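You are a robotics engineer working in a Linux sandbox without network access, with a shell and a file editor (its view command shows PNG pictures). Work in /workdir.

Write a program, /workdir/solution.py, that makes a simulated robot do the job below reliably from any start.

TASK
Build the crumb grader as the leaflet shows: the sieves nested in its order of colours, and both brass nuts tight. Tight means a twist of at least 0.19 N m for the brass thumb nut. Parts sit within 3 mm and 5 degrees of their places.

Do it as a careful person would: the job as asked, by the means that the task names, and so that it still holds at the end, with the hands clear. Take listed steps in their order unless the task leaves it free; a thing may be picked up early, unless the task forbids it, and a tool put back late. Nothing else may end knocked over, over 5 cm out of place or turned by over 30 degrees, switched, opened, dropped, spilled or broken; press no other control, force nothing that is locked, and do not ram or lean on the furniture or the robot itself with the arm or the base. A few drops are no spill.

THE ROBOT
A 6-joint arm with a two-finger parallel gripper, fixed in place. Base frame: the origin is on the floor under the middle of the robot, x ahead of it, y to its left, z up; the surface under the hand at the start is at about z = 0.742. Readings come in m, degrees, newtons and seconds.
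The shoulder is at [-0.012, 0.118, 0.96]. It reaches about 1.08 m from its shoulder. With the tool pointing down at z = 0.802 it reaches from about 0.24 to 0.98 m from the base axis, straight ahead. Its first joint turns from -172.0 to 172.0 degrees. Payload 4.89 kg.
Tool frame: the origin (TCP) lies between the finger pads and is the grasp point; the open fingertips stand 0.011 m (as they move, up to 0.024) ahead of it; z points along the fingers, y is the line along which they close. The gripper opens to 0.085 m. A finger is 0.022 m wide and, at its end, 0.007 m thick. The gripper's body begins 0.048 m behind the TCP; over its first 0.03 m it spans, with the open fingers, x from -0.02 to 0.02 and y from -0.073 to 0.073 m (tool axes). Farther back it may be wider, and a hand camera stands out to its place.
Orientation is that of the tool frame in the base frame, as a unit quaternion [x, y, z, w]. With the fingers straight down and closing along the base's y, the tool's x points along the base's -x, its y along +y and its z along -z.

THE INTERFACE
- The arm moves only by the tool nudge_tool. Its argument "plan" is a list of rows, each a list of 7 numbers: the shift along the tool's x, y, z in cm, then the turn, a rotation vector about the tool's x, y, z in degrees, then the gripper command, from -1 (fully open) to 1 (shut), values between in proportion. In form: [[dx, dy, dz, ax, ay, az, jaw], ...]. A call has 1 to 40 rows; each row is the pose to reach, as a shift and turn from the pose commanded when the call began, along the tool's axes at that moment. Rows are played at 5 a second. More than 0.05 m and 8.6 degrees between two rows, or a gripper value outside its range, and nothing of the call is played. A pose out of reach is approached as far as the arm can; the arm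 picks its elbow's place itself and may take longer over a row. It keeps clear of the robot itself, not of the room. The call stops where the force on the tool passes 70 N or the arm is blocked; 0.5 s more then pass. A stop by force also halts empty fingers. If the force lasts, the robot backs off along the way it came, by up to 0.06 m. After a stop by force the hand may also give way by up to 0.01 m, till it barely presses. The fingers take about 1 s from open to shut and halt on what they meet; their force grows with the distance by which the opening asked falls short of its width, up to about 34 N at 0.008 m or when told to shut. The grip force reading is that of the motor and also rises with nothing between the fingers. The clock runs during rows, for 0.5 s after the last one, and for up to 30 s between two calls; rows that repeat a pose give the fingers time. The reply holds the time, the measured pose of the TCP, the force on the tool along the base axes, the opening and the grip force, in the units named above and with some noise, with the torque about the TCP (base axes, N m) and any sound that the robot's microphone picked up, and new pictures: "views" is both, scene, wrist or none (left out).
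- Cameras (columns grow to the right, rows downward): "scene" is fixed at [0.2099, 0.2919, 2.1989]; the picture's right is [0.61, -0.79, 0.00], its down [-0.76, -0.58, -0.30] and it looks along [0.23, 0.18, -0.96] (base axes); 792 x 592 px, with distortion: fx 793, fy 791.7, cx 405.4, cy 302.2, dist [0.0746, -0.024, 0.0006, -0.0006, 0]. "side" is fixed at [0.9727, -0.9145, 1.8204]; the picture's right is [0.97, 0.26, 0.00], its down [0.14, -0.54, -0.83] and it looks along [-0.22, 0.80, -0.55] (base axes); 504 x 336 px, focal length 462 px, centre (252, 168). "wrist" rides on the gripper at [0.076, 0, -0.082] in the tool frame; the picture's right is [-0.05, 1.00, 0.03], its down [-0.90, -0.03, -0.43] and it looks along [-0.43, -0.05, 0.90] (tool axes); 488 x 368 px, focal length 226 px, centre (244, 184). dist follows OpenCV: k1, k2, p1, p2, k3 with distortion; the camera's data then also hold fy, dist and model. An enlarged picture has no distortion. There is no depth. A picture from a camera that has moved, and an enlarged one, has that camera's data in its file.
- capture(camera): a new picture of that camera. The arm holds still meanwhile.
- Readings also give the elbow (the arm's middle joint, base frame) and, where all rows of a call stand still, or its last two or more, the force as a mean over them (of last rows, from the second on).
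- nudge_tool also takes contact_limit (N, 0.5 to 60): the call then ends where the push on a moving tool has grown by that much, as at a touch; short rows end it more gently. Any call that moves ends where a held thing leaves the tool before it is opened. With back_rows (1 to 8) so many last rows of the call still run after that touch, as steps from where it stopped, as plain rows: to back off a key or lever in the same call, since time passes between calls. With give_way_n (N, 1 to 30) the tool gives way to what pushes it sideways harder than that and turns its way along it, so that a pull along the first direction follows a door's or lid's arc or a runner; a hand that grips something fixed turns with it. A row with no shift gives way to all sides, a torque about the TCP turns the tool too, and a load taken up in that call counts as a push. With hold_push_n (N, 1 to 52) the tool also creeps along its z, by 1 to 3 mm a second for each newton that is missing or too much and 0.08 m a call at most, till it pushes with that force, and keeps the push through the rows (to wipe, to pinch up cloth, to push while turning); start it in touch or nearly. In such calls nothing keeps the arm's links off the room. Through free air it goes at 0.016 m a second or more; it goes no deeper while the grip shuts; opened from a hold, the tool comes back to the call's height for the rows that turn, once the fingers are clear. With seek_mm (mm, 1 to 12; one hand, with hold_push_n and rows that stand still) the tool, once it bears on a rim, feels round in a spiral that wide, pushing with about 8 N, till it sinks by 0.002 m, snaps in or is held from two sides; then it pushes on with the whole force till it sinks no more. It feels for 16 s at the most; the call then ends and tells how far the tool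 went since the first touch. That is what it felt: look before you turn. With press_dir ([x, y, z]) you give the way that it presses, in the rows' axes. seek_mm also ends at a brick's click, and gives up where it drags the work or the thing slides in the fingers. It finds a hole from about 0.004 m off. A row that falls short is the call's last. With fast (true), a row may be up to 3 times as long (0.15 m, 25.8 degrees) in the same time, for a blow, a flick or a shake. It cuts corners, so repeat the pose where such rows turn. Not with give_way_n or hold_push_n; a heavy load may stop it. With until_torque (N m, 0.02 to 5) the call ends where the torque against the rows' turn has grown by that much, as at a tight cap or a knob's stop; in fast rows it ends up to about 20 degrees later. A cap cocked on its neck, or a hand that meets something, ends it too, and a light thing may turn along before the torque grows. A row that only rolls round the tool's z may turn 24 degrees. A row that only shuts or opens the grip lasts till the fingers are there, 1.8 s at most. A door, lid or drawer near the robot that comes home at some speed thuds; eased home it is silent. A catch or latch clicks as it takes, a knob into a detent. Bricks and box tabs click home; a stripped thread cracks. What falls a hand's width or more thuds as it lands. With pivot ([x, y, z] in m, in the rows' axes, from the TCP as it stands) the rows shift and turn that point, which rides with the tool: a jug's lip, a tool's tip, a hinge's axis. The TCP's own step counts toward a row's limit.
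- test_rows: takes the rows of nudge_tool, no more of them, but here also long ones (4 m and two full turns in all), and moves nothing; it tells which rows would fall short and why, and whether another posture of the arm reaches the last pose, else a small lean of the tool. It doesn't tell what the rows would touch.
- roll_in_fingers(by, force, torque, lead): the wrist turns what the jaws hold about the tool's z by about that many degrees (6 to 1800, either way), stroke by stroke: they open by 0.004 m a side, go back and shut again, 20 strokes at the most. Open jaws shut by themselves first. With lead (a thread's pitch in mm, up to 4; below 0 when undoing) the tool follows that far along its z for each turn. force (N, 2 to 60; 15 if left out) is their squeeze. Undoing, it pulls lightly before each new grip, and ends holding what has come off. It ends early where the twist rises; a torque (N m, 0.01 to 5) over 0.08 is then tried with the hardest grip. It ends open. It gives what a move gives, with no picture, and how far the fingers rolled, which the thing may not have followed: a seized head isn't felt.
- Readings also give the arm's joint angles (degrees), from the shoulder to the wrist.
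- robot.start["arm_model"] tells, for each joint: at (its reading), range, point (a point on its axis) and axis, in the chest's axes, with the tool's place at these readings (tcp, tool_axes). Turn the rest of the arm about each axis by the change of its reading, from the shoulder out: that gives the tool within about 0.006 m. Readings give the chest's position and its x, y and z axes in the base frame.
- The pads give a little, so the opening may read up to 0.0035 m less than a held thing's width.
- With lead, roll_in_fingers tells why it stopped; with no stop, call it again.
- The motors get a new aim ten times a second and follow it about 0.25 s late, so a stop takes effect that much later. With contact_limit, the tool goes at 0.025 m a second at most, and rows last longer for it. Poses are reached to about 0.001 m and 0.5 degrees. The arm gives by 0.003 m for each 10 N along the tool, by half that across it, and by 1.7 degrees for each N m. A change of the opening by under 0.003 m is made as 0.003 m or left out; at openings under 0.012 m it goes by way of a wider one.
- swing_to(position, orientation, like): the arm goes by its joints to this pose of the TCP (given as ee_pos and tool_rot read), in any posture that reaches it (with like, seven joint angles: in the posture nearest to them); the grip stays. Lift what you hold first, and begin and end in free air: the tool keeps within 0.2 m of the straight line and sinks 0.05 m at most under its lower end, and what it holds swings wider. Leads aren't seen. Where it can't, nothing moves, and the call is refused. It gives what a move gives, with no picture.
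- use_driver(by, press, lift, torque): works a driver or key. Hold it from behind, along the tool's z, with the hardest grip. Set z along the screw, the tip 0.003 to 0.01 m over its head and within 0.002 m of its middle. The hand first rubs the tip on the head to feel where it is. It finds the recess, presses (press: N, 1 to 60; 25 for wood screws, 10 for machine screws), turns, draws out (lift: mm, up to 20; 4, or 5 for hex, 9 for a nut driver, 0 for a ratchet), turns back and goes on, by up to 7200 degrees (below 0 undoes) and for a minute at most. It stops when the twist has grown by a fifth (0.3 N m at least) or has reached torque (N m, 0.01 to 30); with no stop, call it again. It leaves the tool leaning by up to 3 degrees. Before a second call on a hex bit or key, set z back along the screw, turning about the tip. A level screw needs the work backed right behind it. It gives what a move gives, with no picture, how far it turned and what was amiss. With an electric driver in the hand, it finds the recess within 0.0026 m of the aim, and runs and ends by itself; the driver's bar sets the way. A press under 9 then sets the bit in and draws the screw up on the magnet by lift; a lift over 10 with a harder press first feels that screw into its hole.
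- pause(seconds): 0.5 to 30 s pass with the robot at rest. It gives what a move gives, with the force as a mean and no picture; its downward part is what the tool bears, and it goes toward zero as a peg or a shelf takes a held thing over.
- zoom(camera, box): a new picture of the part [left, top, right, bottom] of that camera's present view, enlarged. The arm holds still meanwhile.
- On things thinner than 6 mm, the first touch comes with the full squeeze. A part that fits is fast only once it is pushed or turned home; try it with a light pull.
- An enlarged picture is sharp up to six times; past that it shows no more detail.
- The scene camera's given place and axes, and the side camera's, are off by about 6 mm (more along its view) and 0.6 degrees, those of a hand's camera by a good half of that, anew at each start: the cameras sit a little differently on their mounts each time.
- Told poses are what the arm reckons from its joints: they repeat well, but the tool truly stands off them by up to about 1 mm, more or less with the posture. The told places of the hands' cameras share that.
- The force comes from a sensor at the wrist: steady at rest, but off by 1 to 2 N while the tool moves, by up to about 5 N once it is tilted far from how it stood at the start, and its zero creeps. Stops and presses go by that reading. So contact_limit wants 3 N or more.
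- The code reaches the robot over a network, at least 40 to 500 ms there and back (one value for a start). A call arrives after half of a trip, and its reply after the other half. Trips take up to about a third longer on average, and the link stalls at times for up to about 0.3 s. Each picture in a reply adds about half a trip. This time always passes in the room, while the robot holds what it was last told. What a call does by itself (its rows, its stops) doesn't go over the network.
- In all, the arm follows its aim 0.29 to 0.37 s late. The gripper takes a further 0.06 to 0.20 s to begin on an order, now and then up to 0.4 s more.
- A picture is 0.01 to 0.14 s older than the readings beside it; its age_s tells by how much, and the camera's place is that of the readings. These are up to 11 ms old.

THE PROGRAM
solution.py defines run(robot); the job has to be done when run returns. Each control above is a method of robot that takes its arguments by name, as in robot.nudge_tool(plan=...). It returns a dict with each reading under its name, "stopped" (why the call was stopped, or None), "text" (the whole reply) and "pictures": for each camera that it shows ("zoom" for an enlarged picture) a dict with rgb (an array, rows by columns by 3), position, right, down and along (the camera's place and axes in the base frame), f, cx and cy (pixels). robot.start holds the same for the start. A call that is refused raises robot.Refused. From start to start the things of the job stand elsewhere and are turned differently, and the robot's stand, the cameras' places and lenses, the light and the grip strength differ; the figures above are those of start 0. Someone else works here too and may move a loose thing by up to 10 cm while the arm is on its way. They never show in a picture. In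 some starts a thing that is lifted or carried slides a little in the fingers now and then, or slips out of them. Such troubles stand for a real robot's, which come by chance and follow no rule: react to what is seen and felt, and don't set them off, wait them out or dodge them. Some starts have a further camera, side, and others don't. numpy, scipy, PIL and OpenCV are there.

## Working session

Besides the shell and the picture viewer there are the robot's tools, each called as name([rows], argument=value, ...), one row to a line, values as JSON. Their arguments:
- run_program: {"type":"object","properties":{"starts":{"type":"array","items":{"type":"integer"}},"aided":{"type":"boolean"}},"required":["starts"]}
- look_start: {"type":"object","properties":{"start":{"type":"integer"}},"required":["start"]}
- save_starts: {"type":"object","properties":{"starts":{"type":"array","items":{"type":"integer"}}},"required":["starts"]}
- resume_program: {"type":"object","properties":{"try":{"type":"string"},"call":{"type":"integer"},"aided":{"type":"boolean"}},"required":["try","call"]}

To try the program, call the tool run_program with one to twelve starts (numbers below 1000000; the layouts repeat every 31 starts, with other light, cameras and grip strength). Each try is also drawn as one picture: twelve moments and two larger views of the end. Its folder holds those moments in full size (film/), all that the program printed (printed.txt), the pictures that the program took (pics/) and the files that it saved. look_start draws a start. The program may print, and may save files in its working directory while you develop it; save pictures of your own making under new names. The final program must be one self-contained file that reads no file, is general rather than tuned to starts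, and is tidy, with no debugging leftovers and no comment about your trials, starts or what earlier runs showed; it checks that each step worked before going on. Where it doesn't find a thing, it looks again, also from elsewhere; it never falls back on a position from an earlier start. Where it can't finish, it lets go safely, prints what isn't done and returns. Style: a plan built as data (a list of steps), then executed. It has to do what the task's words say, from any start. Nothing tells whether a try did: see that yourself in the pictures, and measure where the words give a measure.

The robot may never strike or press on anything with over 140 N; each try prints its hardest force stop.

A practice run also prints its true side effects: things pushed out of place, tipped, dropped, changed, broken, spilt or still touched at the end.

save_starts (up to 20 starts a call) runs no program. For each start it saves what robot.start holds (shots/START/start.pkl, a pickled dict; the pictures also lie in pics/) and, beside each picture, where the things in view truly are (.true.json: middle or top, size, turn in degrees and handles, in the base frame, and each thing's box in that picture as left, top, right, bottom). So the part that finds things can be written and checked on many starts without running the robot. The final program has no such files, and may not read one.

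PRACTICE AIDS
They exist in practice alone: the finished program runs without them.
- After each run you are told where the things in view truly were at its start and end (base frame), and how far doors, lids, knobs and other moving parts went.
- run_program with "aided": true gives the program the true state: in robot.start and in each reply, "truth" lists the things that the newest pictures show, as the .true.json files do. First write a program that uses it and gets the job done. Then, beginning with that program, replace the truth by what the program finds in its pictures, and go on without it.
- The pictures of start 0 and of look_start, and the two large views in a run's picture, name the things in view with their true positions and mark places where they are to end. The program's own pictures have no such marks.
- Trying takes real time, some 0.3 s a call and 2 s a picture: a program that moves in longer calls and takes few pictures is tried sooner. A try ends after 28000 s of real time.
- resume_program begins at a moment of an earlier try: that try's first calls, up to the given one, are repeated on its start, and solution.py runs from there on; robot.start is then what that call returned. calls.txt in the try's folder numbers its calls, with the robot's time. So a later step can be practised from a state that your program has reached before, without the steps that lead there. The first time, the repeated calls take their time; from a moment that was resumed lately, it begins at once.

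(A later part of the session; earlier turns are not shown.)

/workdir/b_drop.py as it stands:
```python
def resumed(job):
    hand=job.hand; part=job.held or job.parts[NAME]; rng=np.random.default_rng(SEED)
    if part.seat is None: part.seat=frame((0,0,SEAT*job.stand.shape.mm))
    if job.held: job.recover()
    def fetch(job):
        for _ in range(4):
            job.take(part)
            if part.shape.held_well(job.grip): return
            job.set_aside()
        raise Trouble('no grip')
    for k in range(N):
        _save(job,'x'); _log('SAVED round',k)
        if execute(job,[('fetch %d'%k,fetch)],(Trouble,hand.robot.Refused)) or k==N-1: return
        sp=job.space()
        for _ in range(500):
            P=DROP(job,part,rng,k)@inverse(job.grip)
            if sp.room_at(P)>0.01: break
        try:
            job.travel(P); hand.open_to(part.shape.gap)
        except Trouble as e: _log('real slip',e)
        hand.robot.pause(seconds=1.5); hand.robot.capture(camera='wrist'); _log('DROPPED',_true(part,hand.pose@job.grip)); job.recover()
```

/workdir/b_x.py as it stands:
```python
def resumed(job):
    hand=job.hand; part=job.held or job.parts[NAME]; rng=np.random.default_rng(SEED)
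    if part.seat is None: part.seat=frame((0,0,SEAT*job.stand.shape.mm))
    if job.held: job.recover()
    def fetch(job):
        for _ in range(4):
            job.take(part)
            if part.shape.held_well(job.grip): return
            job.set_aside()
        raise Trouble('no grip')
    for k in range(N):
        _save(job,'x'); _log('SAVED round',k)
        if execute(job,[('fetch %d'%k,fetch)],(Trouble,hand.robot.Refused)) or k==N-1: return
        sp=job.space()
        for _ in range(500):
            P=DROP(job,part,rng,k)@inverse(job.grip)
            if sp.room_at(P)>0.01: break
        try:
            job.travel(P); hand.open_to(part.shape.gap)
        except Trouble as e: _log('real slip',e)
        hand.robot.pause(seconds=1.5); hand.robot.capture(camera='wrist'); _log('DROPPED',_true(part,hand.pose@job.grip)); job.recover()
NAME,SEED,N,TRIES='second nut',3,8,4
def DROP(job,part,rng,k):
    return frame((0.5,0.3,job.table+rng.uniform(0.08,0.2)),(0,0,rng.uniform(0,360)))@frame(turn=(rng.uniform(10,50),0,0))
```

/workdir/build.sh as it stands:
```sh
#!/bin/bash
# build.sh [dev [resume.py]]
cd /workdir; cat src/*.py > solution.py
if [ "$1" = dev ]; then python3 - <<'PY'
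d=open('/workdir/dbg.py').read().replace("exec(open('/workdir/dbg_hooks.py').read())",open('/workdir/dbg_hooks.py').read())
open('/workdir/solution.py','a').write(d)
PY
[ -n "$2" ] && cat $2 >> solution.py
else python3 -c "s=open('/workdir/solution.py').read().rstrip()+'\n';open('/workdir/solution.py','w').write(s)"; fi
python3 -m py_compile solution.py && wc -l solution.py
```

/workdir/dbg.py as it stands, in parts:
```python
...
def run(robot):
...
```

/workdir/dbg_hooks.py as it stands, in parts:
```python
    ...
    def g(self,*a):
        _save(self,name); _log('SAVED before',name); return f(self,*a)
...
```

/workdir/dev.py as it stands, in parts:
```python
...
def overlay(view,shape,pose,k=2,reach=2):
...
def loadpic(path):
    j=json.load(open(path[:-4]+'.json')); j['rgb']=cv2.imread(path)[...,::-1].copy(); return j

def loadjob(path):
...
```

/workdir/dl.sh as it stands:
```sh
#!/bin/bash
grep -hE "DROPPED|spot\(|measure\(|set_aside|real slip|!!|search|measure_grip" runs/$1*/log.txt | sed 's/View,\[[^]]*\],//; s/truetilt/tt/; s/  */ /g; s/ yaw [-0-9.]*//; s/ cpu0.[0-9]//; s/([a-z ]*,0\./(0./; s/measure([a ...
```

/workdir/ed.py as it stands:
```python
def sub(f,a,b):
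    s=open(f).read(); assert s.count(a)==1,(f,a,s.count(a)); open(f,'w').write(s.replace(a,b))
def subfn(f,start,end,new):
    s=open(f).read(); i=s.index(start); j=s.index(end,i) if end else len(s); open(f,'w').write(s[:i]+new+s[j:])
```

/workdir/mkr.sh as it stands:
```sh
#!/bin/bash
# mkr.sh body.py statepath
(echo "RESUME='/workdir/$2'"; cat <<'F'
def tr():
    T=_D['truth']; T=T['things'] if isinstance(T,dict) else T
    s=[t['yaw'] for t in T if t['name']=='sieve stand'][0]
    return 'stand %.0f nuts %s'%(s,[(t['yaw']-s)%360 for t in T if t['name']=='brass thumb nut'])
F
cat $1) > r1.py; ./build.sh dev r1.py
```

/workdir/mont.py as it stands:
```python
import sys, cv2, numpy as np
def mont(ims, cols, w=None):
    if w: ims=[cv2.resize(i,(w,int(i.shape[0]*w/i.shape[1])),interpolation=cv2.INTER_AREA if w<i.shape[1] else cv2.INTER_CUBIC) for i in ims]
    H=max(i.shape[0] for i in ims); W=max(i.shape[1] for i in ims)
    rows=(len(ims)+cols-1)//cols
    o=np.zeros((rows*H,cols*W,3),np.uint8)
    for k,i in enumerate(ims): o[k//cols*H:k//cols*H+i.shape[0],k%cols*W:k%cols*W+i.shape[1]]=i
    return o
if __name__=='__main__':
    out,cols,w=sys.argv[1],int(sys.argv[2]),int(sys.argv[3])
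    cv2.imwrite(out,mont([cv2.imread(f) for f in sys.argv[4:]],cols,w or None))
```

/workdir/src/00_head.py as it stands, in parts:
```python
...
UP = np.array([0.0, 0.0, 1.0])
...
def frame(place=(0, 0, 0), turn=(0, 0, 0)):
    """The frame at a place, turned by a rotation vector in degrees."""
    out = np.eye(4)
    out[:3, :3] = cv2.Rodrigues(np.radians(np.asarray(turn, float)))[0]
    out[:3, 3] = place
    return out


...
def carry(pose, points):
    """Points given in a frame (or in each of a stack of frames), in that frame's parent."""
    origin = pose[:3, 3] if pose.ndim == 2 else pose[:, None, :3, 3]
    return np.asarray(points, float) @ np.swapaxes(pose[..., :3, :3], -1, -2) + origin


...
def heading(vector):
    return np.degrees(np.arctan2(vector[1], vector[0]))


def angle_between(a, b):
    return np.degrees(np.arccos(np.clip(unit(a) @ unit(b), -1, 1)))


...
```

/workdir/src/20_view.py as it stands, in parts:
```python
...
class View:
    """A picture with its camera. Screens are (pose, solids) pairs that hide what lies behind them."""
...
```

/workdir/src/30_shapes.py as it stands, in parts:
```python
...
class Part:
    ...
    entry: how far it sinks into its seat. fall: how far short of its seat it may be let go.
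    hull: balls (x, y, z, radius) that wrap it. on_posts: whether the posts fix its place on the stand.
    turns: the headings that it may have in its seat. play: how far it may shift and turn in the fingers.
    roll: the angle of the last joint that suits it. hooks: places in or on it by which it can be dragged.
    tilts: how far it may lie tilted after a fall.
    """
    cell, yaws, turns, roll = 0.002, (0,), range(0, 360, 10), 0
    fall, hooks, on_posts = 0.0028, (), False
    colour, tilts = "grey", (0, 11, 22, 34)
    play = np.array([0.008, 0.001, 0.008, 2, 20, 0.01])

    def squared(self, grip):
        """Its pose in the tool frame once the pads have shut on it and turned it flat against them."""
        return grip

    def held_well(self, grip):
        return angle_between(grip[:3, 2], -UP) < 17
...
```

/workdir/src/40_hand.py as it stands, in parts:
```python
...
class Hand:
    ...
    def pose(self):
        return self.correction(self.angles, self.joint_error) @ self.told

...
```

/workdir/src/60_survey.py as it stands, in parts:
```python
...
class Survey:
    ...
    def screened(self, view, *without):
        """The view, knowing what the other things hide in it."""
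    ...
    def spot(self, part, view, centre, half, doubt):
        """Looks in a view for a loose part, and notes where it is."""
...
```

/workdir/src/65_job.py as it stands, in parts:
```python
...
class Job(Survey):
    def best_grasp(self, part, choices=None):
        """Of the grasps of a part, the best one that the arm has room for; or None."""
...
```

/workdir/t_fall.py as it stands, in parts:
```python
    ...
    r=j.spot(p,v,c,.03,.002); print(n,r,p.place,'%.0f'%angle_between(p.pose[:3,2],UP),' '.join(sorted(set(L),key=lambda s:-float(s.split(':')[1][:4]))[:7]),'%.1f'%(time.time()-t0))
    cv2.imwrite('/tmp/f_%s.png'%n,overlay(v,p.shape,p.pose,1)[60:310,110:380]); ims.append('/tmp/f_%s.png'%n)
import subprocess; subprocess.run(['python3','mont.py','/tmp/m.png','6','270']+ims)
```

```bash
cd /workdir && ./dl.sh 044 | grep -v "measure True\|-> False\|search" | cut -c1-110; grep -c . t_drag2.out; grep "!!\|None" t_drag2.out
```

```text
297 set_aside()
300 measure_grip() grip[-0.4 0.3 29.2|yaw-75.0 tilt0.3] op27.2 ERR [-0.3 -0.2 0.3] tt 0
307 spot(0.0300,0.0020) -> True [483.0 373.9 743.1|yaw-0.0 tilt3.4]ERR [-1.1 0.3 -1.6] tt 0 cpu6.6
309 spot(0.0250,0.0010) -> True [483.2 372.8 743.8|yaw0.0 tilt0.0]ERR [-0.8 -0.2 -0.8] tt 0
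317 measure_grip() grip[-0.2 0.3 30.0|yaw-59.9 tilt0.0] op26.8 ERR [-0.3 -0.5 -0.7] tt 0
324 DROPPED ERR [-0.5 -2.1 3.6] tt 42
330 spot(0.2000,0.0030) -> True [469.1 251.7 762.1|yaw-0.0 tilt2.1]ERR [-37.9 -50. -84.3] tt 42 cpu4.9
332 spot(0.0300,0.0020) -> True [469.7 252.6 762.5|yaw-3.5 tilt1.4]ERR [-37.4 -49.2 -83.9] tt 42 cpu7.4
341 measure_grip() grip[-4.3 0.5 10.6|yaw-90.2 tilt36.0] op26.8 ERR [-1.3 -2.6 0.9] tt 180
342 set_aside()
344 measure_grip() grip[-4.8 0.5 10.5|yaw-90.2 tilt36.0] op26.8 ERR [-1.1 1.8 2.5] tt 90
351 spot(0.0300,0.0020) -> True [485.9 243.1 759.7|yaw26.0 tilt90.0]ERR [-1. 0.6 1.7] tt 90 cpu6.8
361 measure_grip() grip[-8.5 0.0 27.2|yaw-69.2 tilt49.2] op26.8 ERR [-0.5 -0.4 -0.3] tt 90
362 set_aside()
364 measure_grip() grip[-8.5 0.1 27.8|yaw-68.5 tilt47.3] op26.8 ERR [-0.6 -0.6 0. ] tt 1
371 spot(0.0300,0.0020) -> True [502.6 234.1 743.6|yaw-0.0 tilt3.3]ERR [-0.5 0.6 -1. ] tt 0 cpu6.5
373 spot(0.0250,0.0010) -> True [502.6 232.8 743.8|yaw-0.0 tilt0.0]ERR [-0.4 -0.2 -0.8] tt 0
381 measure_grip() grip[0.1 0.4 29.6|yaw-89.9 tilt0.6] op27.2 ERR [-1.1 0.1 -0.7] tt 0
386 DROPPED ERR [-1.5 -0.4 -0.7] tt 27
392 spot(0.2000,0.0030) -> True [481.1 347.7 763.0|yaw0.0 tilt0.3]ERR [ -22.8 50.6 -149.4] tt 27 cpu5.5
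394 spot(0.0300,0.0020) -> True [481.5 347.3 763.3|yaw-0.0 tilt0.8]ERR [ -22.3 50.3 -149.1] tt 27 cpu6.5
404 measure_grip() grip[-5.2 0.5 11.6|yaw-77.7 tilt35.1] op26.8 ERR [-0.9 -2.4 0.9] tt 180
405 set_aside()
408 measure_grip() grip[-4.9 0.4 11.3|yaw-77.7 tilt35.4] op26.8 ERR [-1.5 0.6 1.5] tt 90
415 spot(0.0300,0.0020) -> True [475.4 337.4 758.5|yaw38.7 tilt89.8]ERR [-0.8 0.1 0.5] tt 90 cpu6.7
424 measure_grip() grip[-6.5 -0.5 31.6|yaw-65.7 tilt36.4] op26.4 ERR [-0.8 0.3 -2.4] tt 90
425 set_aside()
427 measure_grip() grip[-6.5 -0.2 31.8|yaw-65.6 tilt36.3] op26.4 ERR [ 0.7 -1.6 -1. ] tt 13
434 spot(0.0300,0.0020) -> True [480.5 335.5 743.6|yaw-0.0 tilt1.9]ERR [-0.2 -0.5 -1. ] tt 0 cpu6.5
436 spot(0.0250,0.0010) -> True [481.1 335.3 743.8|yaw0.0 tilt0.0]ERR [ 0.1 -0.7 -0.8] tt 0
443 measure_grip() grip[-0.4 0.4 30.0|yaw-59.9 tilt0.3] op27.2 ERR [-0.9 -0.3 -0.8] tt 0
448 DROPPED ERR [ 30.6 -248.8 -28.4] tt 0
454 spot(0.2000,0.0030) -> True [663.4 143.0 749.3|yaw5.2 tilt13.5]ERR [-9.1 8.6 4.4] tt 180 cpu4.1
456 spot(0.0300,0.0020) -> True [670.5 136.1 761.6|yaw0.0 tilt0.5]ERR [-0.6 0.1 -1.8] tt 180 cpu6.5
465 measure_grip() grip[-5.1 0.2 10.5|yaw-102.6 tilt35.4] op27.2 ERR [-1.8 -1.8 1. ] tt 180
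466 set_aside()
468 measure_grip() grip[-5.1 0.6 10.6|yaw-102.6 tilt35.4] op27.2 ERR [-1.5 1.6 2. ] tt 90
475 spot(0.0300,0.0020) -> True [679.8 160.4 758.4|yaw10.0 tilt88.3]ERR [-0.5 1.2 0.7] tt 90 cpu7.0
484 measure_grip() grip[-8.8 0.2 26.9|yaw-80.5 tilt51.4] op26.4 ERR [-0.6 0.4 -0.3] tt 90
485 set_aside()
487 measure_grip() grip[-8.4 -0.0 28.5|yaw-79.8 tilt47.4] op26.4 ERR [-0.2 -0. -0.1] tt 1
494 spot(0.0300,0.0020) -> True [663.2 154.9 743.6|yaw-0.0 tilt3.1]ERR [ 0. 0.5 -1. ] tt 0 cpu6.0
496 spot(0.0250,0.0010) -> True [662.7 153.4 743.8|yaw0.0 tilt0.0]ERR [-0.3 -0.6 -0.8] tt 0
504 measure_grip() grip[0.4 0.5 30.3|yaw-89.8 tilt0.5] op26.8 ERR [-0.6 -0.4 -0.6] tt 0
509 DROPPED ERR [ -6.2 13. 180.7] tt 90
514 spot(0.0300,0.0020) -> True [496.9 299.7 759.2|yaw47.3 tilt90.0]ERR [-1.2 1.3 1.2] tt 90 cpu5.8
527 measure_grip() grip[-8.3 0.2 27.5|yaw-57.2 tilt49.3] op27.2 ERR [-0.1 -1.1 0.2] tt 90
528 set_aside()
530 measure_grip() grip[-9.1 0.2 30.0|yaw-56.2 tilt46.8] op27.2 ERR [-0.5 -0.4 -0.4] tt 1
537 spot(0.0300,0.0020) -> True [502.9 293.7 743.3|yaw0.0 tilt3.1]ERR [-0.1 0.2 -1.3] tt 0 cpu6.0
539 spot(0.0250,0.0010) -> True [502.9 292.2 743.8|yaw-0.0 tilt0.0]ERR [-0.1 -0.8 -0.8] tt 0
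546 measure_grip() grip[-0.2 0.2 30.0|yaw-74.8 tilt0.2] op27.2 ERR [-0.8 -0.8 -0.5] tt 0
551 DROPPED ERR [ 51.4 0.2 167.4] tt 46
557 spot(0.2000,0.0030) -> True [445.0 287.1 747.7|yaw-5.9 tilt45.8]ERR [-1.8 -0.5 -2.8] tt 46 cpu5.4
559 spot(0.0300,0.0020) -> True [446.1 287.3 750.4|yaw-6.1 tilt46.2]ERR [-0.7 -0.3 -0.1] tt 46 cpu6.3
568 measure_grip() grip[1.6 0.2 28.5|yaw-104.5 tilt11.5] op26.4 ERR [-0.7 0.2 0. ] tt 48
569 set_aside()
571 measure_grip() grip[1.6 0.2 28.6|yaw-104.5 tilt11.3] op26.4 ERR [-0.7 -0.9 -0. ] tt 1
578 spot(0.0300,0.0020) -> True [442.9 294.3 743.6|yaw-0.0 tilt3.3]ERR [-0.2 0.8 -1.1] tt 0 cpu6.6
580 spot(0.0250,0.0010) -> True [442.6 293.1 743.8|yaw0.0 tilt0.0]ERR [-0.4 0.1 -0.8] tt 0
587 measure_grip() grip[0.6 0.1 29.4|yaw-75.0 tilt0.3] op26.4 ERR [-0.3 -0.4 -0.5] tt 0
592 DROPPED ERR [-62. -64.2 118.8] tt 90
598 spot(0.2000,0.0030) -> True [554.6 360.4 759.1|yaw-2.6 tilt89.8]ERR [-1. -0.6 1.1] tt 90 cpu5.8
600 spot(0.0300,0.0020) -> True [555.5 360.8 759.3|yaw178.8 tilt89.7]ERR [-0.2 -0.4 1.2] tt 90 cpu6.9
609 measure_grip() grip[-8.4 0.2 28.4|yaw0.1 tilt48.9] op26.4 ERR [-0.2 -0.8 -0.6] tt 90
610 set_aside()
614 measure_grip() grip[-8.6 0.3 29.4|yaw0.1 tilt46.8] op26.4 ERR [-0.4 -0.5 -1.1] tt 1
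621 spot(0.0300,0.0020) -> True [561.3 333.0 743.9|yaw0.0 tilt3.5]ERR [-1.1 -0.1 -0.8] tt 0 cpu6.3
623 spot(0.0250,0.0010) -> True [562.7 332.9 743.8|yaw0.0 tilt0.0]ERR [-0.3 -0.1 -0.8] tt 0
630 measure_grip() grip[0.2 0.4 29.9|yaw-60.3 tilt0.4] op26.8 ERR [-0.4 -0.3 -0.8] tt 0
635 DROPPED ERR [ 27.8 -253.8 -44.1] tt 0
645 spot(0.6500,0.0060) -> True [399.8 65.3 758.2|yaw30.8 tilt88.8]ERR [1.7 4.3 0.4] tt 90 cpu11.7
647 spot(0.0300,0.0020) -> True [397.7 60.9 755.1|yaw29.5 tilt83.4]ERR [ 0.1 0.3 -1.8] tt 90 cpu6.2
656 measure_grip() grip[-7.1 0.3 30.4|yaw-54.6 tilt44.6] op27.2 ERR [-1.4 0.5 -1. ] tt 90
657 set_aside()
659 measure_grip() grip[-7.5 0.2 29.8|yaw-55.7 tilt46.8] op27.2 ERR [-0.6 -0.7 -0.4] tt 6
666 spot(0.0300,0.0020) -> True [482.2 93.8 743.4|yaw0.0 tilt3.2]ERR [-0.6 0.4 -1.3] tt 0 cpu6.1
668 spot(0.0250,0.0010) -> True [482.4 93.1 743.8|yaw0.0 tilt0.0]ERR [-0.6 0.1 -0.8] tt 0
675 measure_grip() grip[0.0 0.3 29.7|yaw-89.8 tilt0.7] op26.8 ERR [-0.9 0.4 -0.7] tt 0
14
```

```bash
cd /workdir && rm -rf src_bak_044 && cp -r src src_bak_044 && grep -E "^ *[0-9]+ +[0-9.]+ stack\(" runs/039_start25/log.txt | cut -c1-60; for d in runs/0{19,25,37,39}_*; do grep -H -B3 "!! .*left the tool" $d/log.txt | grep "\. nudge_tool.*left" | sed 's/  */ /g' | cut -c1-110;  grep -h "!! \(stack\|start_nut\).*left the tool" $d/log.txt | cut -c1-50; done
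```

```text
  26   63.4 stack(pan,[0.0 0.0 17.8|yaw0.0 tilt0.0])
  49  130.6 stack(blue sieve,[0.0 0.0 41.5|yaw0.0 tilt0.0])
  73  191.5 stack(green sieve,[0.0 0.0 65.3|yaw0.0 tilt0.0])
  86  224.7 stack(green sieve,[0.0 0.0 65.3|yaw0.0 tilt0.0])
 111  284.2 stack(yellow sieve,[0.0 0.0 89.0|yaw0.0 tilt0.0]
 136  349.5 stack(red sieve,[0.0 0.0 112.7|yaw0.0 tilt0.0])
 159  410.4 stack(lid,[0.0 0.0 136.4|yaw0.0 tilt0.0])
 184  472.6 stack(clamp bar,[0.0 0.0 146.3|yaw0.0 tilt0.0])
runs/025_start12/log.txt- 125 234.7 . nudge_tool {} z855.3 F [-0.1, 0.6, 0.2] T [-0.08, -0.01, -0.01] op0.0 g 
 125  234.7 !! stack(yellow sieve,[0.0 0.0 85.3|ya
runs/039_start22/log.txt- 155 346.7 . nudge_tool {} z892.7 F [0.0, 0.0, -0.3] T [0.0, -0.02, 0.02] op0.0 g 49.
runs/039_start22/log.txt- 168 371.4 . nudge_tool {} z820.5 F [-0.2, 0.1, 0.3] T [-0.02, -0.03, 0.01] op0.0 g 2
 155  346.7 !! stack(lid,[0.0 0.0 128.6|yaw0.0 til
 168  371.4 !! stack(lid,[0.0 0.0 128.6|yaw0.0 til
runs/039_start25/log.txt- 296 771.6 . nudge_tool {} z945.2 F [0.1, -0.4, -0.3] T [0.03, 0.0, -0.02] op0.0 g 29
 296  771.6 !! start_nut(second nut,[-69.2 0.0 163
runs/039_start29/log.txt- 106 214.6 . nudge_tool {} z832.0 F [-1.3, 0.2, 0.5] T [-0.05, -0.2, 0.0] op0.0 g 62.
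 106  214.6 !! stack(green sieve,[0.0 0.0 63.7|yaw
```

```bash
cd /workdir && ./build.sh
```

```text
1857 solution.py
```

run_program(starts=[1049,1036,1026,1053,1030,1024])

```text
start 1049: the program ran to its end; ended at 986 s after 520 calls; force stops 0; side effects: none; picture: runs/045_start1049/film.png
truly, at the start (base frame, m): sieve stand middle [0.716, -0.349, 0.82], turned -162.0 degrees; bottom pan middle [0.571, 0.153, 0.756], turned 108.0 degrees; blue sieve middle [0.562, -0.079, 0.756], turned 100.0 degrees; green sieve middle [0.858, -0.18, 0.756], turned 92.0 degrees; yellow sieve middle [0.713, -0.51, 0.756], turned -104.0 degrees; red sieve middle [0.899, -0.57, 0.756], turned 48.0 degrees; sieve lid middle [0.665, -0.668, 0.756], turned -165.0 degrees; clamp bar middle [0.642, -0.875, 0.745], turned 102.0 degrees; brass thumb nut middle [0.691, 0.078, 0.75], turned 110.0 degrees; brass thumb nut middle [0.44, -0.077, 0.75], turned 83.0 degrees
truly, at the end (base frame, m): sieve stand middle [0.716, -0.349, 0.82], turned -162.0 degrees; bottom pan middle [0.716, -0.349, 0.773], turned 117.0 degrees; blue sieve middle [0.716, -0.35, 0.796], turned 118.0 degrees; green sieve middle [0.715, -0.349, 0.818], turned 70.0 degrees; yellow sieve middle [0.716, -0.35, 0.841], turned -96.0 degrees; red sieve middle [0.715, -0.35, 0.864], turned -25.0 degrees; sieve lid middle [0.715, -0.349, 0.888], turned -146.0 degrees; clamp bar middle [0.715, -0.349, 0.887], turned -162.0 degrees; brass thumb nut middle [0.652, -0.37, 0.901], turned -145.0 degrees; brass thumb nut middle [0.779, -0.328, 0.901], turned -87.0 degrees; grader leaflet middle [0.463, -0.443, 0.874], turned 95.0 degrees
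The grader is built and both nuts are tight.

start 1036: the program ran to its end; ended at 963 s after 520 calls; force stops 0; side effects: none; picture: runs/045_start1036/film.png
truly, at the start (base frame, m): sieve stand middle [0.464, 0.523, 0.817], turned -29.0 degrees; bottom pan middle [0.674, 0.164, 0.754], turned -19.0 degrees; blue sieve middle [0.927, 0.312, 0.754], turned -130.0 degrees; green sieve middle [0.05, 0.77, 0.754], turned 13.0 degrees; yellow sieve middle [0.323, 0.86, 0.754], turned 37.0 degrees; red sieve middle [0.356, 0.671, 0.754], turned 173.0 degrees; sieve lid middle [0.581, 0.315, 0.754], turned -90.0 degrees; clamp bar middle [0.379, 0.941, 0.744], turned -40.0 degrees; brass thumb nut middle [0.527, 0.622, 0.748], turned -160.0 degrees; brass thumb nut middle [0.803, 0.494, 0.748], turned -84.0 degrees; grader leaflet middle [0.66, 0.733, 0.88], turned -45.0 degrees
truly, at the end (base frame, m): sieve stand middle [0.468, 0.53, 0.817], turned -36.0 degrees; bottom pan middle [0.469, 0.53, 0.77], turned -45.0 degrees; blue sieve middle [0.469, 0.53, 0.793], turned -156.0 degrees; green sieve middle [0.469, 0.531, 0.816], turned -45.0 degrees; yellow sieve middle [0.468, 0.53, 0.838], turned 3.0 degrees; red sieve middle [0.468, 0.531, 0.861], turned 137.0 degrees; sieve lid middle [0.468, 0.53, 0.884], turned -76.0 degrees; clamp bar middle [0.469, 0.53, 0.883], turned -36.0 degrees; brass thumb nut middle [0.415, 0.569, 0.896], turned 150.0 degrees; brass thumb nut middle [0.522, 0.492, 0.896], turned -143.0 degrees
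seat the green sieve: the green sieve is not in the fingers as it should be
The grader is built and both nuts are tight.

start 1026: the program ran to its end; ended at 1220 s after 596 calls; force stops 0; side effects: none; picture: runs/045_start1026/film.png
truly, at the start (base frame, m): sieve stand middle [0.206, 0.508, 0.83], turned 152.0 degrees; bottom pan middle [-0.045, 0.771, 0.762], turned 145.0 degrees; blue sieve middle [0.809, 0.125, 0.762], turned -8.0 degrees; green sieve middle [0.644, 0.306, 0.762], turned -173.0 degrees; yellow sieve middle [0.11, 0.709, 0.762], turned -140.0 degrees; red sieve middle [0.474, 0.516, 0.762], turned -121.0 degrees; sieve lid middle [0.336, 0.656, 0.763], turned -58.0 degrees; clamp bar middle [0.245, 0.942, 0.752], turned 158.0 degrees; brass thumb nut middle [0.774, 0.537, 0.756], turned 19.0 degrees; brass thumb nut middle [0.771, 0.427, 0.756], turned 165.0 degrees
truly, at the end (base frame, m): sieve stand middle [0.206, 0.508, 0.83], turned 152.0 degrees; bottom pan middle [0.206, 0.508, 0.78], turned 38.0 degrees; blue sieve middle [0.206, 0.508, 0.804], turned 11.0 degrees; green sieve middle [0.206, 0.508, 0.828], turned -161.0 degrees; yellow sieve middle [0.206, 0.509, 0.852], turned 172.0 degrees; red sieve middle [0.206, 0.509, 0.876], turned -78.0 degrees; sieve lid middle [0.206, 0.507, 0.9], turned -56.0 degrees; clamp bar middle [0.206, 0.508, 0.899], turned 153.0 degrees; brass thumb nut middle [0.144, 0.54, 0.914], turned 49.0 degrees; brass thumb nut middle [0.268, 0.475, 0.913], turned 163.0 degrees
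seat the clamp bar: stopped in row 7: the held thing left the tool; the commanded pose is now the measured one
seat the clamp bar: stopped in row 7: the held thing left the tool; the commanded pose is now the measured one
start the first nut: stopped in row 16: the held thing left the tool; the commanded pose is now the measured one
The grader is built and both nuts are tight.

start 1053: the program ran to its end; ended at 1098 s after 531 calls; force stops 0; side effects: none; picture: runs/045_start1053/film.png
truly, at the start (base frame, m): sieve stand middle [0.501, 0.415, 0.812], turned -113.0 degrees; bottom pan middle [0.759, 0.093, 0.747], turned 34.0 degrees; blue sieve middle [0.37, 0.55, 0.747], turned -100.0 degrees; green sieve middle [0.243, 0.803, 0.747], turned -155.0 degrees; yellow sieve middle [0.022, 0.686, 0.747], turned 71.0 degrees; red sieve middle [0.699, 0.324, 0.747], turned 15.0 degrees; sieve lid middle [0.59, 0.229, 0.748], turned -136.0 degrees; clamp bar middle [0.465, 0.887, 0.737], turned 100.0 degrees; brass thumb nut middle [0.879, 0.401, 0.742], turned -22.0 degrees; brass thumb nut middle [0.978, 0.328, 0.742], turned -127.0 degrees
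truly, at the end (base frame, m): sieve stand middle [0.501, 0.415, 0.812], turned -114.0 degrees; bottom pan middle [0.501, 0.414, 0.764], turned 90.0 degrees; blue sieve middle [0.501, 0.414, 0.787], turned -123.0 degrees; green sieve middle [0.5, 0.415, 0.81], turned 172.0 degrees; yellow sieve middle [0.501, 0.415, 0.833], turned 18.0 degrees; red sieve middle [0.501, 0.416, 0.855], turned 33.0 degrees; sieve lid middle [0.5, 0.415, 0.878], turned -118.0 degrees; clamp bar middle [0.5, 0.415, 0.877], turned 67.0 degrees; brass thumb nut middle [0.474, 0.354, 0.891], turned 49.0 degrees; brass thumb nut middle [0.527, 0.476, 0.891], turned -8.0 degrees
seat the lid: the lid is not in the fingers as it should be
The grader is built and both nuts are tight.

start 1030: the program ran to its end; ended at 995 s after 544 calls; force stops 0; side effects: none; picture: runs/045_start1030/film.png
truly, at the start (base frame, m): sieve stand middle [0.768, 0.06, 0.828], turned -84.0 degrees; bottom pan middle [0.909, -0.099, 0.762], turned -177.0 degrees; blue sieve middle [0.74, 0.492, 0.762], turned -75.0 degrees; green sieve middle [1.023, -0.432, 0.762], turned 79.0 degrees; yellow sieve middle [0.786, -0.302, 0.762], turned 55.0 degrees; red sieve middle [0.859, 0.292, 0.762], turned 97.0 degrees; sieve lid middle [0.707, 0.219, 0.763], turned -78.0 degrees; clamp bar middle [0.998, 0.276, 0.752], turned -122.0 degrees; brass thumb nut middle [0.942, 0.112, 0.756], turned 132.0 degrees; brass thumb nut middle [0.887, -0.441, 0.756], turned -33.0 degrees
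truly, at the end (base frame, m): sieve stand middle [0.768, 0.06, 0.828], turned -84.0 degrees; bottom pan middle [0.769, 0.06, 0.78], turned 120.0 degrees; blue sieve middle [0.769, 0.059, 0.803], turned -140.0 degrees; green sieve middle [0.769, 0.06, 0.826], turned 154.0 degrees; yellow sieve middle [0.769, 0.06, 0.849], turned 63.0 degrees; red sieve middle [0.768, 0.059, 0.872], turned 53.0 degrees; sieve lid middle [0.769, 0.059, 0.896], turned -92.0 degrees; clamp bar middle [0.768, 0.06, 0.895], turned -84.0 degrees; brass thumb nut middle [0.762, 0.127, 0.909], turned -125.0 degrees; brass thumb nut middle [0.775, -0.008, 0.909], turned -43.0 degrees
seat the pan: stopped in row 6: the held thing left the tool; the commanded pose is now the measured one
seat the yellow sieve: stopped in row 9: the held thing left the tool; the commanded pose is now the measured one
The grader is built and both nuts are tight.

start 1024: the program ran to its end; ended at 925 s after 435 calls; force stops 0; side effects: none; picture: runs/045_start1024/film.png
truly, at the start (base frame, m): sieve stand middle [0.423, 0.481, 0.821], turned -164.0 degrees; bottom pan middle [0.421, 0.232, 0.758], turned -105.0 degrees; blue sieve middle [0.264, 0.586, 0.758], turned -62.0 degrees; green sieve middle [0.655, -0.017, 0.758], turned 98.0 degrees; yellow sieve middle [0.466, 0.85, 0.758], turned 154.0 degrees; red sieve middle [0.751, 0.18, 0.758], turned 15.0 degrees; sieve lid middle [0.136, 0.689, 0.759], turned -127.0 degrees; clamp bar middle [0.367, 0.722, 0.748], turned -121.0 degrees; brass thumb nut middle [0.648, 0.232, 0.753], turned 133.0 degrees; brass thumb nut middle [0.853, 0.436, 0.753], turned -74.0 degrees
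truly, at the end (base frame, m): sieve stand middle [0.423, 0.481, 0.821], turned -164.0 degrees; bottom pan middle [0.423, 0.482, 0.775], turned -97.0 degrees; blue sieve middle [0.423, 0.482, 0.797], turned -96.0 degrees; green sieve middle [0.424, 0.481, 0.82], turned 154.0 degrees; yellow sieve middle [0.423, 0.482, 0.842], turned 100.0 degrees; red sieve middle [0.423, 0.482, 0.864], turned 52.0 degrees; sieve lid middle [0.423, 0.482, 0.887], turned -161.0 degrees; clamp bar middle [0.423, 0.482, 0.886], turned -164.0 degrees; brass thumb nut middle [0.486, 0.499, 0.9], turned -125.0 degrees; brass thumb nut middle [0.36, 0.464, 0.9], turned 14.0 degrees
The grader is built and both nuts are tight.
```

```bash
cd /workdir && cp solution.py good_045.py && ls runs/045_start1036 && head -5 runs/045_start1036/calls.txt && ls runs/045_start1036/pics | grep png | tr '\n' ' ' | sed 's/.png//g; s/_zoom/z/g; s/_wrist/w/g; s/_scene/s/g'; echo; ls runs/045_start1053/pics | grep png | tr '\n' ' ' | sed 's/.png//g; s/_zoom/z/g; s/_wrist/w/g; s/_scene/s/g'; cat runs/045_start1036/pics/$(ls runs/045_start1036/pics | grep json | sed -n 30p)
```

```text
calls.txt
film
film.png
pics
printed.txt
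solution.py
1 1.5 s nudge_tool
2 4.5 s nudge_tool
3 4.6 s capture
4 6.6 s nudge_tool
5 6.7 s capture
000s 000_side 000w 003s 005s 008z 010z 013z 015z 018z 020z 023z 025z 028s 030s 031z 035z 050z 054z 057z 058w 068z 072z 080z 084z 087z 088w 095z 099z 108z 115z 116w 118z 127z 131z 134z 135w 141z 145z 153z 156z 161z 162w 169z 172z 180z 183z 187z 188w 195z 198z 207z 210z 212z 213w 220z 223z 233z 242z 245z 248z 249w 256z 259z 267z 269z 273z 274w 286w 287z 295w 296z 303w 304z 312w 313z 320w 321z 329w 330z 337w 338z 348w 349z 352z 361z 365z 367z 368w 379w 380z 395w 396z 405w 406z 414w 415z 425w 426z 435w 436z 444w 445z 455w 456z 464w 465z 469w 474w 475z 483w 484z 488w 494w 495z 502w 503z 510w 512w 514w 518w 520w 522w 524w 526w 528w 533w 542w 545w 547w 552w 561w 564w 567w 571s 
000s 000_side 000w 003s 005s 008z 010z 013z 015z 018z 021z 023z 026z 029s 031s 032z 037z 050z 054z 057z 058w 067z 070z 079z 083z 086z 087w 096z 100z 108z 112z 115z 116w 123z 127z 135z 139z 141z 142w 150z 153z 164z 168z 170z 171w 178z 181z 195z 196w 198z 206z 210z 213z 214w 221z 224z 234z 245z 249z 251z 252w 258z 262z 271z 274z 282z 289z 293z 295z 296w 308w 309z 318w 319z 327w 328z 335w 336z 346w 347z 354w 355z 363w 364z 367z 376z 379z 381z 382w 393w 394z 404w 405z 414w 415z 423w 424z 431w 432z 440w 441z 449w 450z 458w 459z 463w 470w 471z 478w 479z 488w 489z 493w 497w 498z 505w 506z 512w 514w 516w 519w 521w 523w 526w 528w 530w 532w 537w 547w 549w 551w 553w 556w 559w 564w 575w 577w 580w 584s {"position": [0.0719, 0.6814, 0.8573], "right": [-0.9763, 0.204, -0.0722], "down": [0.154, 0.8892, 0.431], "along": [0.1522, 0.4096, -0.8994], "f": 423.8, "cx": 60.5, "cy": 109.8, "age_s": 0.041}
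```

View /workdir/runs/045_start1036/film.png

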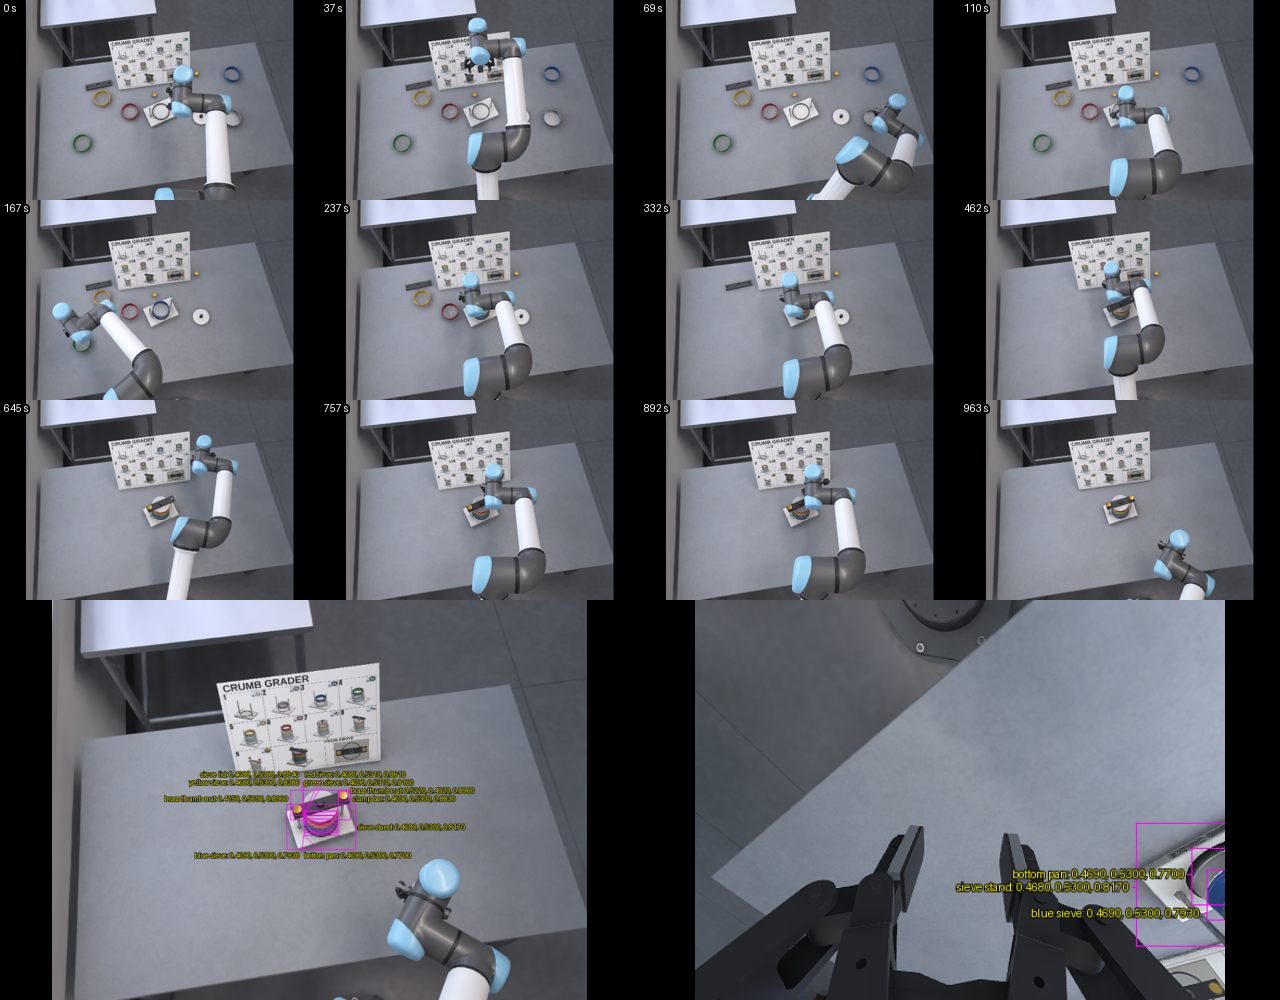

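```bash
cd /workdir && A=runs/045_start1036/pics; B=runs/045_start1053/pics; python3 mont.py /tmp/m.png 4 380 $A/095_zoom.png $A/099_zoom.png $A/108_zoom.png $A/116_wrist.png $B/178_zoom.png $B/181_zoom.png $B/195_zoom.png $B/196_wrist.png; sed -n 165,186p runs/045_start1053/calls.txt | tr '\n' ';'
```

```text
165 357.2 s zoom;166 359.7 s nudge_tool;167 361.7 s nudge_tool;168 363.2 s nudge_tool;169 366.2 s nudge_tool;170 367.7 s nudge_tool;171 369.2 s nudge_tool;172 371.6 s nudge_tool;173 371.9 s zoom;174 374.4 s nudge_tool;175 377.3 s nudge_tool;176 377.7 s zoom;177 381.1 s nudge_tool;178 388.6 s nudge_tool;179 388.9 s zoom;180 389.4 s capture;181 391.6 s nudge_tool;182 393.1 s nudge_tool;183 396.3 s nudge_tool;184 398.3 s nudge_tool;185 400.6 s nudge_tool;186 400.9 s zoom;
```

View /tmp/m.png

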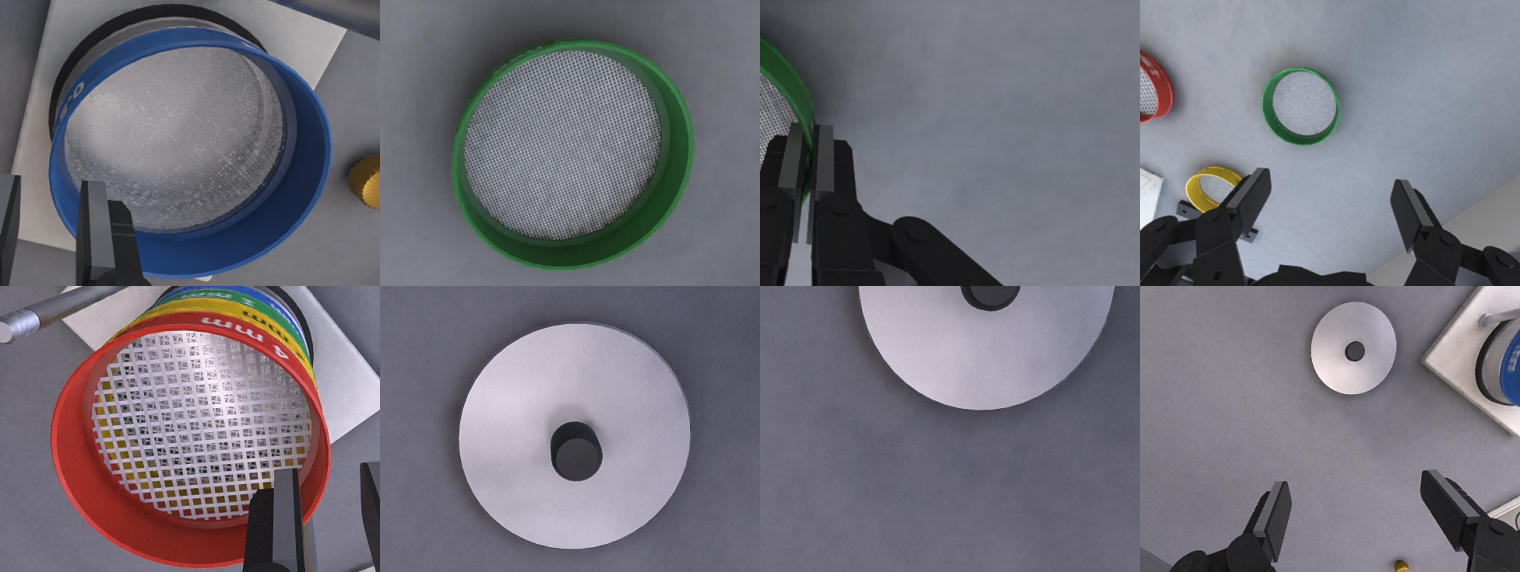

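```bash
cd /workdir && cp b_drop.py b_x.py; cat >> b_x.py <<'E'
NAME,SEAT,SEED,N,TRIES='yellow sieve',90,1,7,4
def DROP(job,part,rng,k):
    r,h=(rng.uniform(0.1,0.135),rng.uniform(0.045,0.09)) if k<4 else (rng.uniform(0.005,0.04),0.112)
    a=rng.uniform(0,2*np.pi)
    return frame(job.stand.place+[r*np.cos(a),r*np.sin(a),h],(0,0,rng.uniform(0,360)))
E
./mkr.sh b_x.py runs/039_start25/state_111.pkl
```

```text
2036 solution.py
```

resume_program(try="runs/039_start25", call=111, aided=true)

```text
start 25: the program ran to its end; ended at 1223 s after 257 calls; force stops 0; side effects: none; picture: runs/046_start25/film.png
truly, at the start (base frame, m): sieve stand middle [0.52, 0.509, 0.827], turned 139.0 degrees; bottom pan middle [0.28, 0.491, 0.76], turned 152.0 degrees; blue sieve middle [0.797, 0.375, 0.76], turned -128.0 degrees; green sieve middle [0.558, 0.135, 0.76], turned 5.0 degrees; yellow sieve middle [0.635, 0.317, 0.76], turned 117.0 degrees; red sieve middle [0.074, 0.734, 0.76], turned 58.0 degrees; sieve lid middle [0.344, 0.688, 0.76], turned -137.0 degrees; clamp bar middle [0.399, 0.883, 0.749], turned 137.0 degrees; brass thumb nut middle [0.459, 0.243, 0.754], turned -99.0 degrees; brass thumb nut middle [0.674, 0.4, 0.754], turned -140.0 degrees
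truly, at the end (base frame, m): sieve stand middle [0.52, 0.509, 0.827], turned 139.0 degrees; bottom pan middle [0.519, 0.509, 0.777], turned 82.0 degrees; blue sieve middle [0.52, 0.508, 0.801], turned -167.0 degrees; green sieve middle [0.519, 0.508, 0.825], turned 14.0 degrees; yellow sieve middle [0.56, 0.572, 0.795], turned -46.0 degrees; red sieve middle [0.074, 0.734, 0.76], turned 58.0 degrees; sieve lid middle [0.344, 0.688, 0.76], turned -137.0 degrees; clamp bar middle [0.399, 0.883, 0.749], turned 137.0 degrees; brass thumb nut middle [0.459, 0.243, 0.754], turned -99.0 degrees; brass thumb nut middle [0.674, 0.4, 0.754], turned -140.0 degrees; grader leaflet middle [0.67, 0.66, 0.879], turned -45.0 degrees
fetch 5: the yellow sieve is nowhere to be seen
fetch 5: the yellow sieve is nowhere to be seen
fetch 5: the yellow sieve is nowhere to be seen
fetch 5: the yellow sieve is nowhere to be seen
```

```bash
cd /workdir && ./dl.sh 046 | cut -c1-120 | head -70
```

```text
114 spot(0.0250,0.0010) -> True [634.8 317.5 743.8|yaw-0.0 tilt0.0]ERR [-0.2 0.5 -1. ] tt 0
121 measure_grip() grip[0.1 -48.8 38.3|yaw-165.1 tilt0.6] op2.8 ERR [ 0.1 -0.1 -1.9] tt 0
128 DROPPED ERR [ 2.1 -5.7 47.7] tt 13
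133 spot(0.0300,0.0020) -> True [393.7 525.4 754.0|yaw-1.6 tilt12.8]ERR [-0.6 -0.2 -0.2] tt 13 cpu9.2
135 measure True ERR [-0.6 -0.4 -0.3] tt 13
142 measure_grip() grip[0.6 49.5 38.0|yaw-179.8 tilt0.8] op4.0 ERR [-0.4 0.5 -0.7] tt 12
149 DROPPED ERR [-2.9 49.5 76.3] tt 0
154 spot(0.0300,0.0020) -> True [394.4 428.8 741.2|yaw-6.9 tilt12.0]ERR [ 0.6 1.8 -4. ] tt 0 cpu4.4
156 measure True ERR [-0.6 -0.4 -0.8] tt 0 cpu1.0
163 measure_grip() grip[0.6 49.1 37.2|yaw-134.8 tilt0.4] op4.0 ERR [-0.7 -0.7 -1. ] tt 0
169 DROPPED ERR [-2.2 11.1 78.5] tt 0
174 spot(0.0300,0.0020) -> True [427.7 417.7 744.4|yaw-3.6 tilt0.4]ERR [-1.2 -0.4 -0.4] tt 0 cpu9.8
176 spot(0.0250,0.0010) -> True [427.9 417.2 743.8|yaw-0.0 tilt0.0]ERR [-1.1 -0.8 -1. ] tt 0
184 measure_grip() grip[0.3 48.9 37.5|yaw-149.8 tilt0.2] op4.4 ERR [-1.2 -0.3 -1. ] tt 0
189 DROPPED ERR [-3.7 1.7 82.8] tt 0
194 spot(0.0300,0.0020) -> True [420.7 439.8 744.3|yaw0.0 tilt0.2]ERR [-0.3 -0.2 -0.5] tt 0 cpu9.4
196 spot(0.0250,0.0010) -> True [420.5 440.0 743.8|yaw-0.0 tilt0.0]ERR [-0.5 -0. -1. ] tt 0
203 measure_grip() grip[-0.3 -49.1 37.4|yaw-135.0 tilt0.7] op4.0 ERR [-0.1 -0.1 -1.5] tt 0
210 DROPPED ERR [-21.7 -38.5 76. ] tt 77
215 spot(0.0300,0.0020) -> False [538.3 533.5 743.8|yaw-65.1 tilt0.0] cpu2.5
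215 search(yellow sieve)
216 spot(0.2000,0.0030) -> True [559.6 572.0 780.0|yaw-5.7 tilt18.7]ERR [ 2.7 3.8 -0.7] tt 77 cpu6.0
218 spot(0.0300,0.0020) -> False [559.6 572.0 780.0|yaw-5.7 tilt18.7] cpu8.5
218 search(yellow sieve)
219 spot(0.2000,0.0030) -> False None cpu5.8
221 spot(0.6500,0.0060) -> False None cpu8.5
223 spot(0.6500,0.0060) -> False None cpu6.6
225 spot(0.6500,0.0060) -> True [546.7 556.2 774.0|yaw-1.7 tilt40.1]ERR [-7.7 -7.8 -9.4] tt 77 cpu7.7
227 spot(0.0300,0.0020) -> False [546.7 556.2 774.0|yaw-1.7 tilt40.1] cpu7.8
227 search(yellow sieve)
228 spot(0.2000,0.0030) -> False None cpu7.2
230 spot(0.6500,0.0060) -> False None cpu8.7
232 spot(0.6500,0.0060) -> False None cpu8.5
234 spot(0.6500,0.0060) -> False None cpu8.3
236 spot(0.6500,0.0060) -> False None cpu7.9
238 spot(0.6500,0.0060) -> False None
240 spot(0.6500,0.0060) -> False None cpu6.5
242 spot(0.6500,0.0060) -> False None cpu4.7
244 spot(0.6500,0.0060) -> False None cpu2.3
246 spot(0.6500,0.0060) -> False None
248 spot(0.6500,0.0060) -> False None
250 spot(0.6500,0.0060) -> False None cpu1.7
252 spot(0.6500,0.0060) -> False None
254 spot(0.6500,0.0060) -> False None
254 !! search(yellow sieve) the yellow sieve is nowhere to be seen
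254 !! take(yellow sieve) the yellow sieve is nowhere to be seen
256 search(yellow sieve)
257 spot(0.2000,0.0030) -> False None
259 spot(0.6500,0.0060) -> False None
261 spot(0.6500,0.0060) -> False None
263 spot(0.6500,0.0060) -> False None
265 spot(0.6500,0.0060) -> False None
267 spot(0.6500,0.0060) -> False None
269 spot(0.6500,0.0060) -> False None
271 spot(0.6500,0.0060) -> False None
273 spot(0.6500,0.0060) -> False None
275 spot(0.6500,0.0060) -> False None
277 spot(0.6500,0.0060) -> False None
279 spot(0.6500,0.0060) -> False None
281 spot(0.6500,0.0060) -> False None
281 !! search(yellow sieve) the yellow sieve is nowhere to be seen
281 !! take(yellow sieve) the yellow sieve is nowhere to be seen
283 search(yellow sieve)
284 spot(0.2000,0.0030) -> False None cpu1.4
286 spot(0.6500,0.0060) -> False None cpu6.9
288 spot(0.6500,0.0060) -> False None cpu8.7
290 spot(0.6500,0.0060) -> False None cpu8.5
292 spot(0.6500,0.0060) -> True [567.3 586.5 776.0|yaw-16.8 tilt52.0]ERR [16.9 21.5 -9.6] tt 77 cpu8.3
294 spot(0.0300,0.0020) -> False [567.3 586.5 776.0|yaw-16.8 tilt52.0] cpu8.5
294 search(yellow sieve)
```

```bash
cd /workdir && export OPENBLAS_NUM_THREADS=1 && python3 - <<'E'
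from ed import *
sub('src/30_shapes.py','colour, tilts = "grey", (0, 11, 22, 34)','colour, tilts = "grey", (0, 11, 22, 34, 50, 65, 80)')
E
cat > t_fall2.py <<'E'
from dev import *
import sys,time,re
d='runs/046_start25'
j=loadjob(d+'/state_212.pkl'); p=j.parts['yellow sieve']; ims=[]
calls=[int(l.split()[0]) for l in open(d+'/calls.txt') if l.split()[-1] in('zoom','capture') and int(l.split()[0])>111]
pics=sorted(glob.glob(d+'/pics/*.png'))[-len(calls):]
for c in (216,218,219,225,227,294):
    v=View(loadpic(pics[calls.index(c)])); v.pose=v.pose@j.hand.wrist_error
    p.fallen=True; t0=time.time(); z='zoom' in pics[calls.index(c)]
    r=j.spot(p,v,np.array([.56,.57,.79]),.03 if z else .2,.002); g=r and j.best_grasp(p)
    print(c,r,carry(p.pose,UP*.015),'%.0f'%angle_between(p.pose[:3,2],UP),'%.1f'%(time.time()-t0),'grasp',g is not None and g is not False and (angle_between(g[:3,2],-UP),heading(g[:3,2])))
    cv2.imwrite('/tmp/f_%s.png'%c,overlay(j.screened(v),p.shape,p.pose,1)); ims.append('/tmp/f_%s.png'%c)
import subprocess; subprocess.run(['python3','mont.py','/tmp/m.png','3','440']+ims)
E
ls runs/046_start25/*.pkl | tr '\n' ' ' | sed 's/runs.046_start25.//g'; python3 t_fall2.py
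```

```text
state_111.pkl state_128.pkl state_130.pkl state_149.pkl state_151.pkl state_169.pkl state_171.pkl state_189.pkl state_191.pkl state_210.pkl state_212.pkl state_254.pkl state_281.pkl state_340.pkl state_367.pkl 216 True [0.5615 0.5752 0.7948] 21 11.0 grasp (np.float64(20.563405600747497), np.float64(-119.97344835042098))
218 True [0.5638 0.5663 0.8169] 72 14.6 grasp (np.float64(25.48677127608512), np.float64(-111.89601252350907))
219 False [0.5638 0.5663 0.8169] 72 12.9 grasp False
225 False [0.5638 0.5663 0.8169] 72 5.0 grasp False
227 True [0.5728 0.5735 0.7966] 64 16.3 grasp (np.float64(23.397467667105357), np.float64(-126.84884397551602))
294 True [0.5586 0.572  0.7949] 83 18.8 grasp False
```

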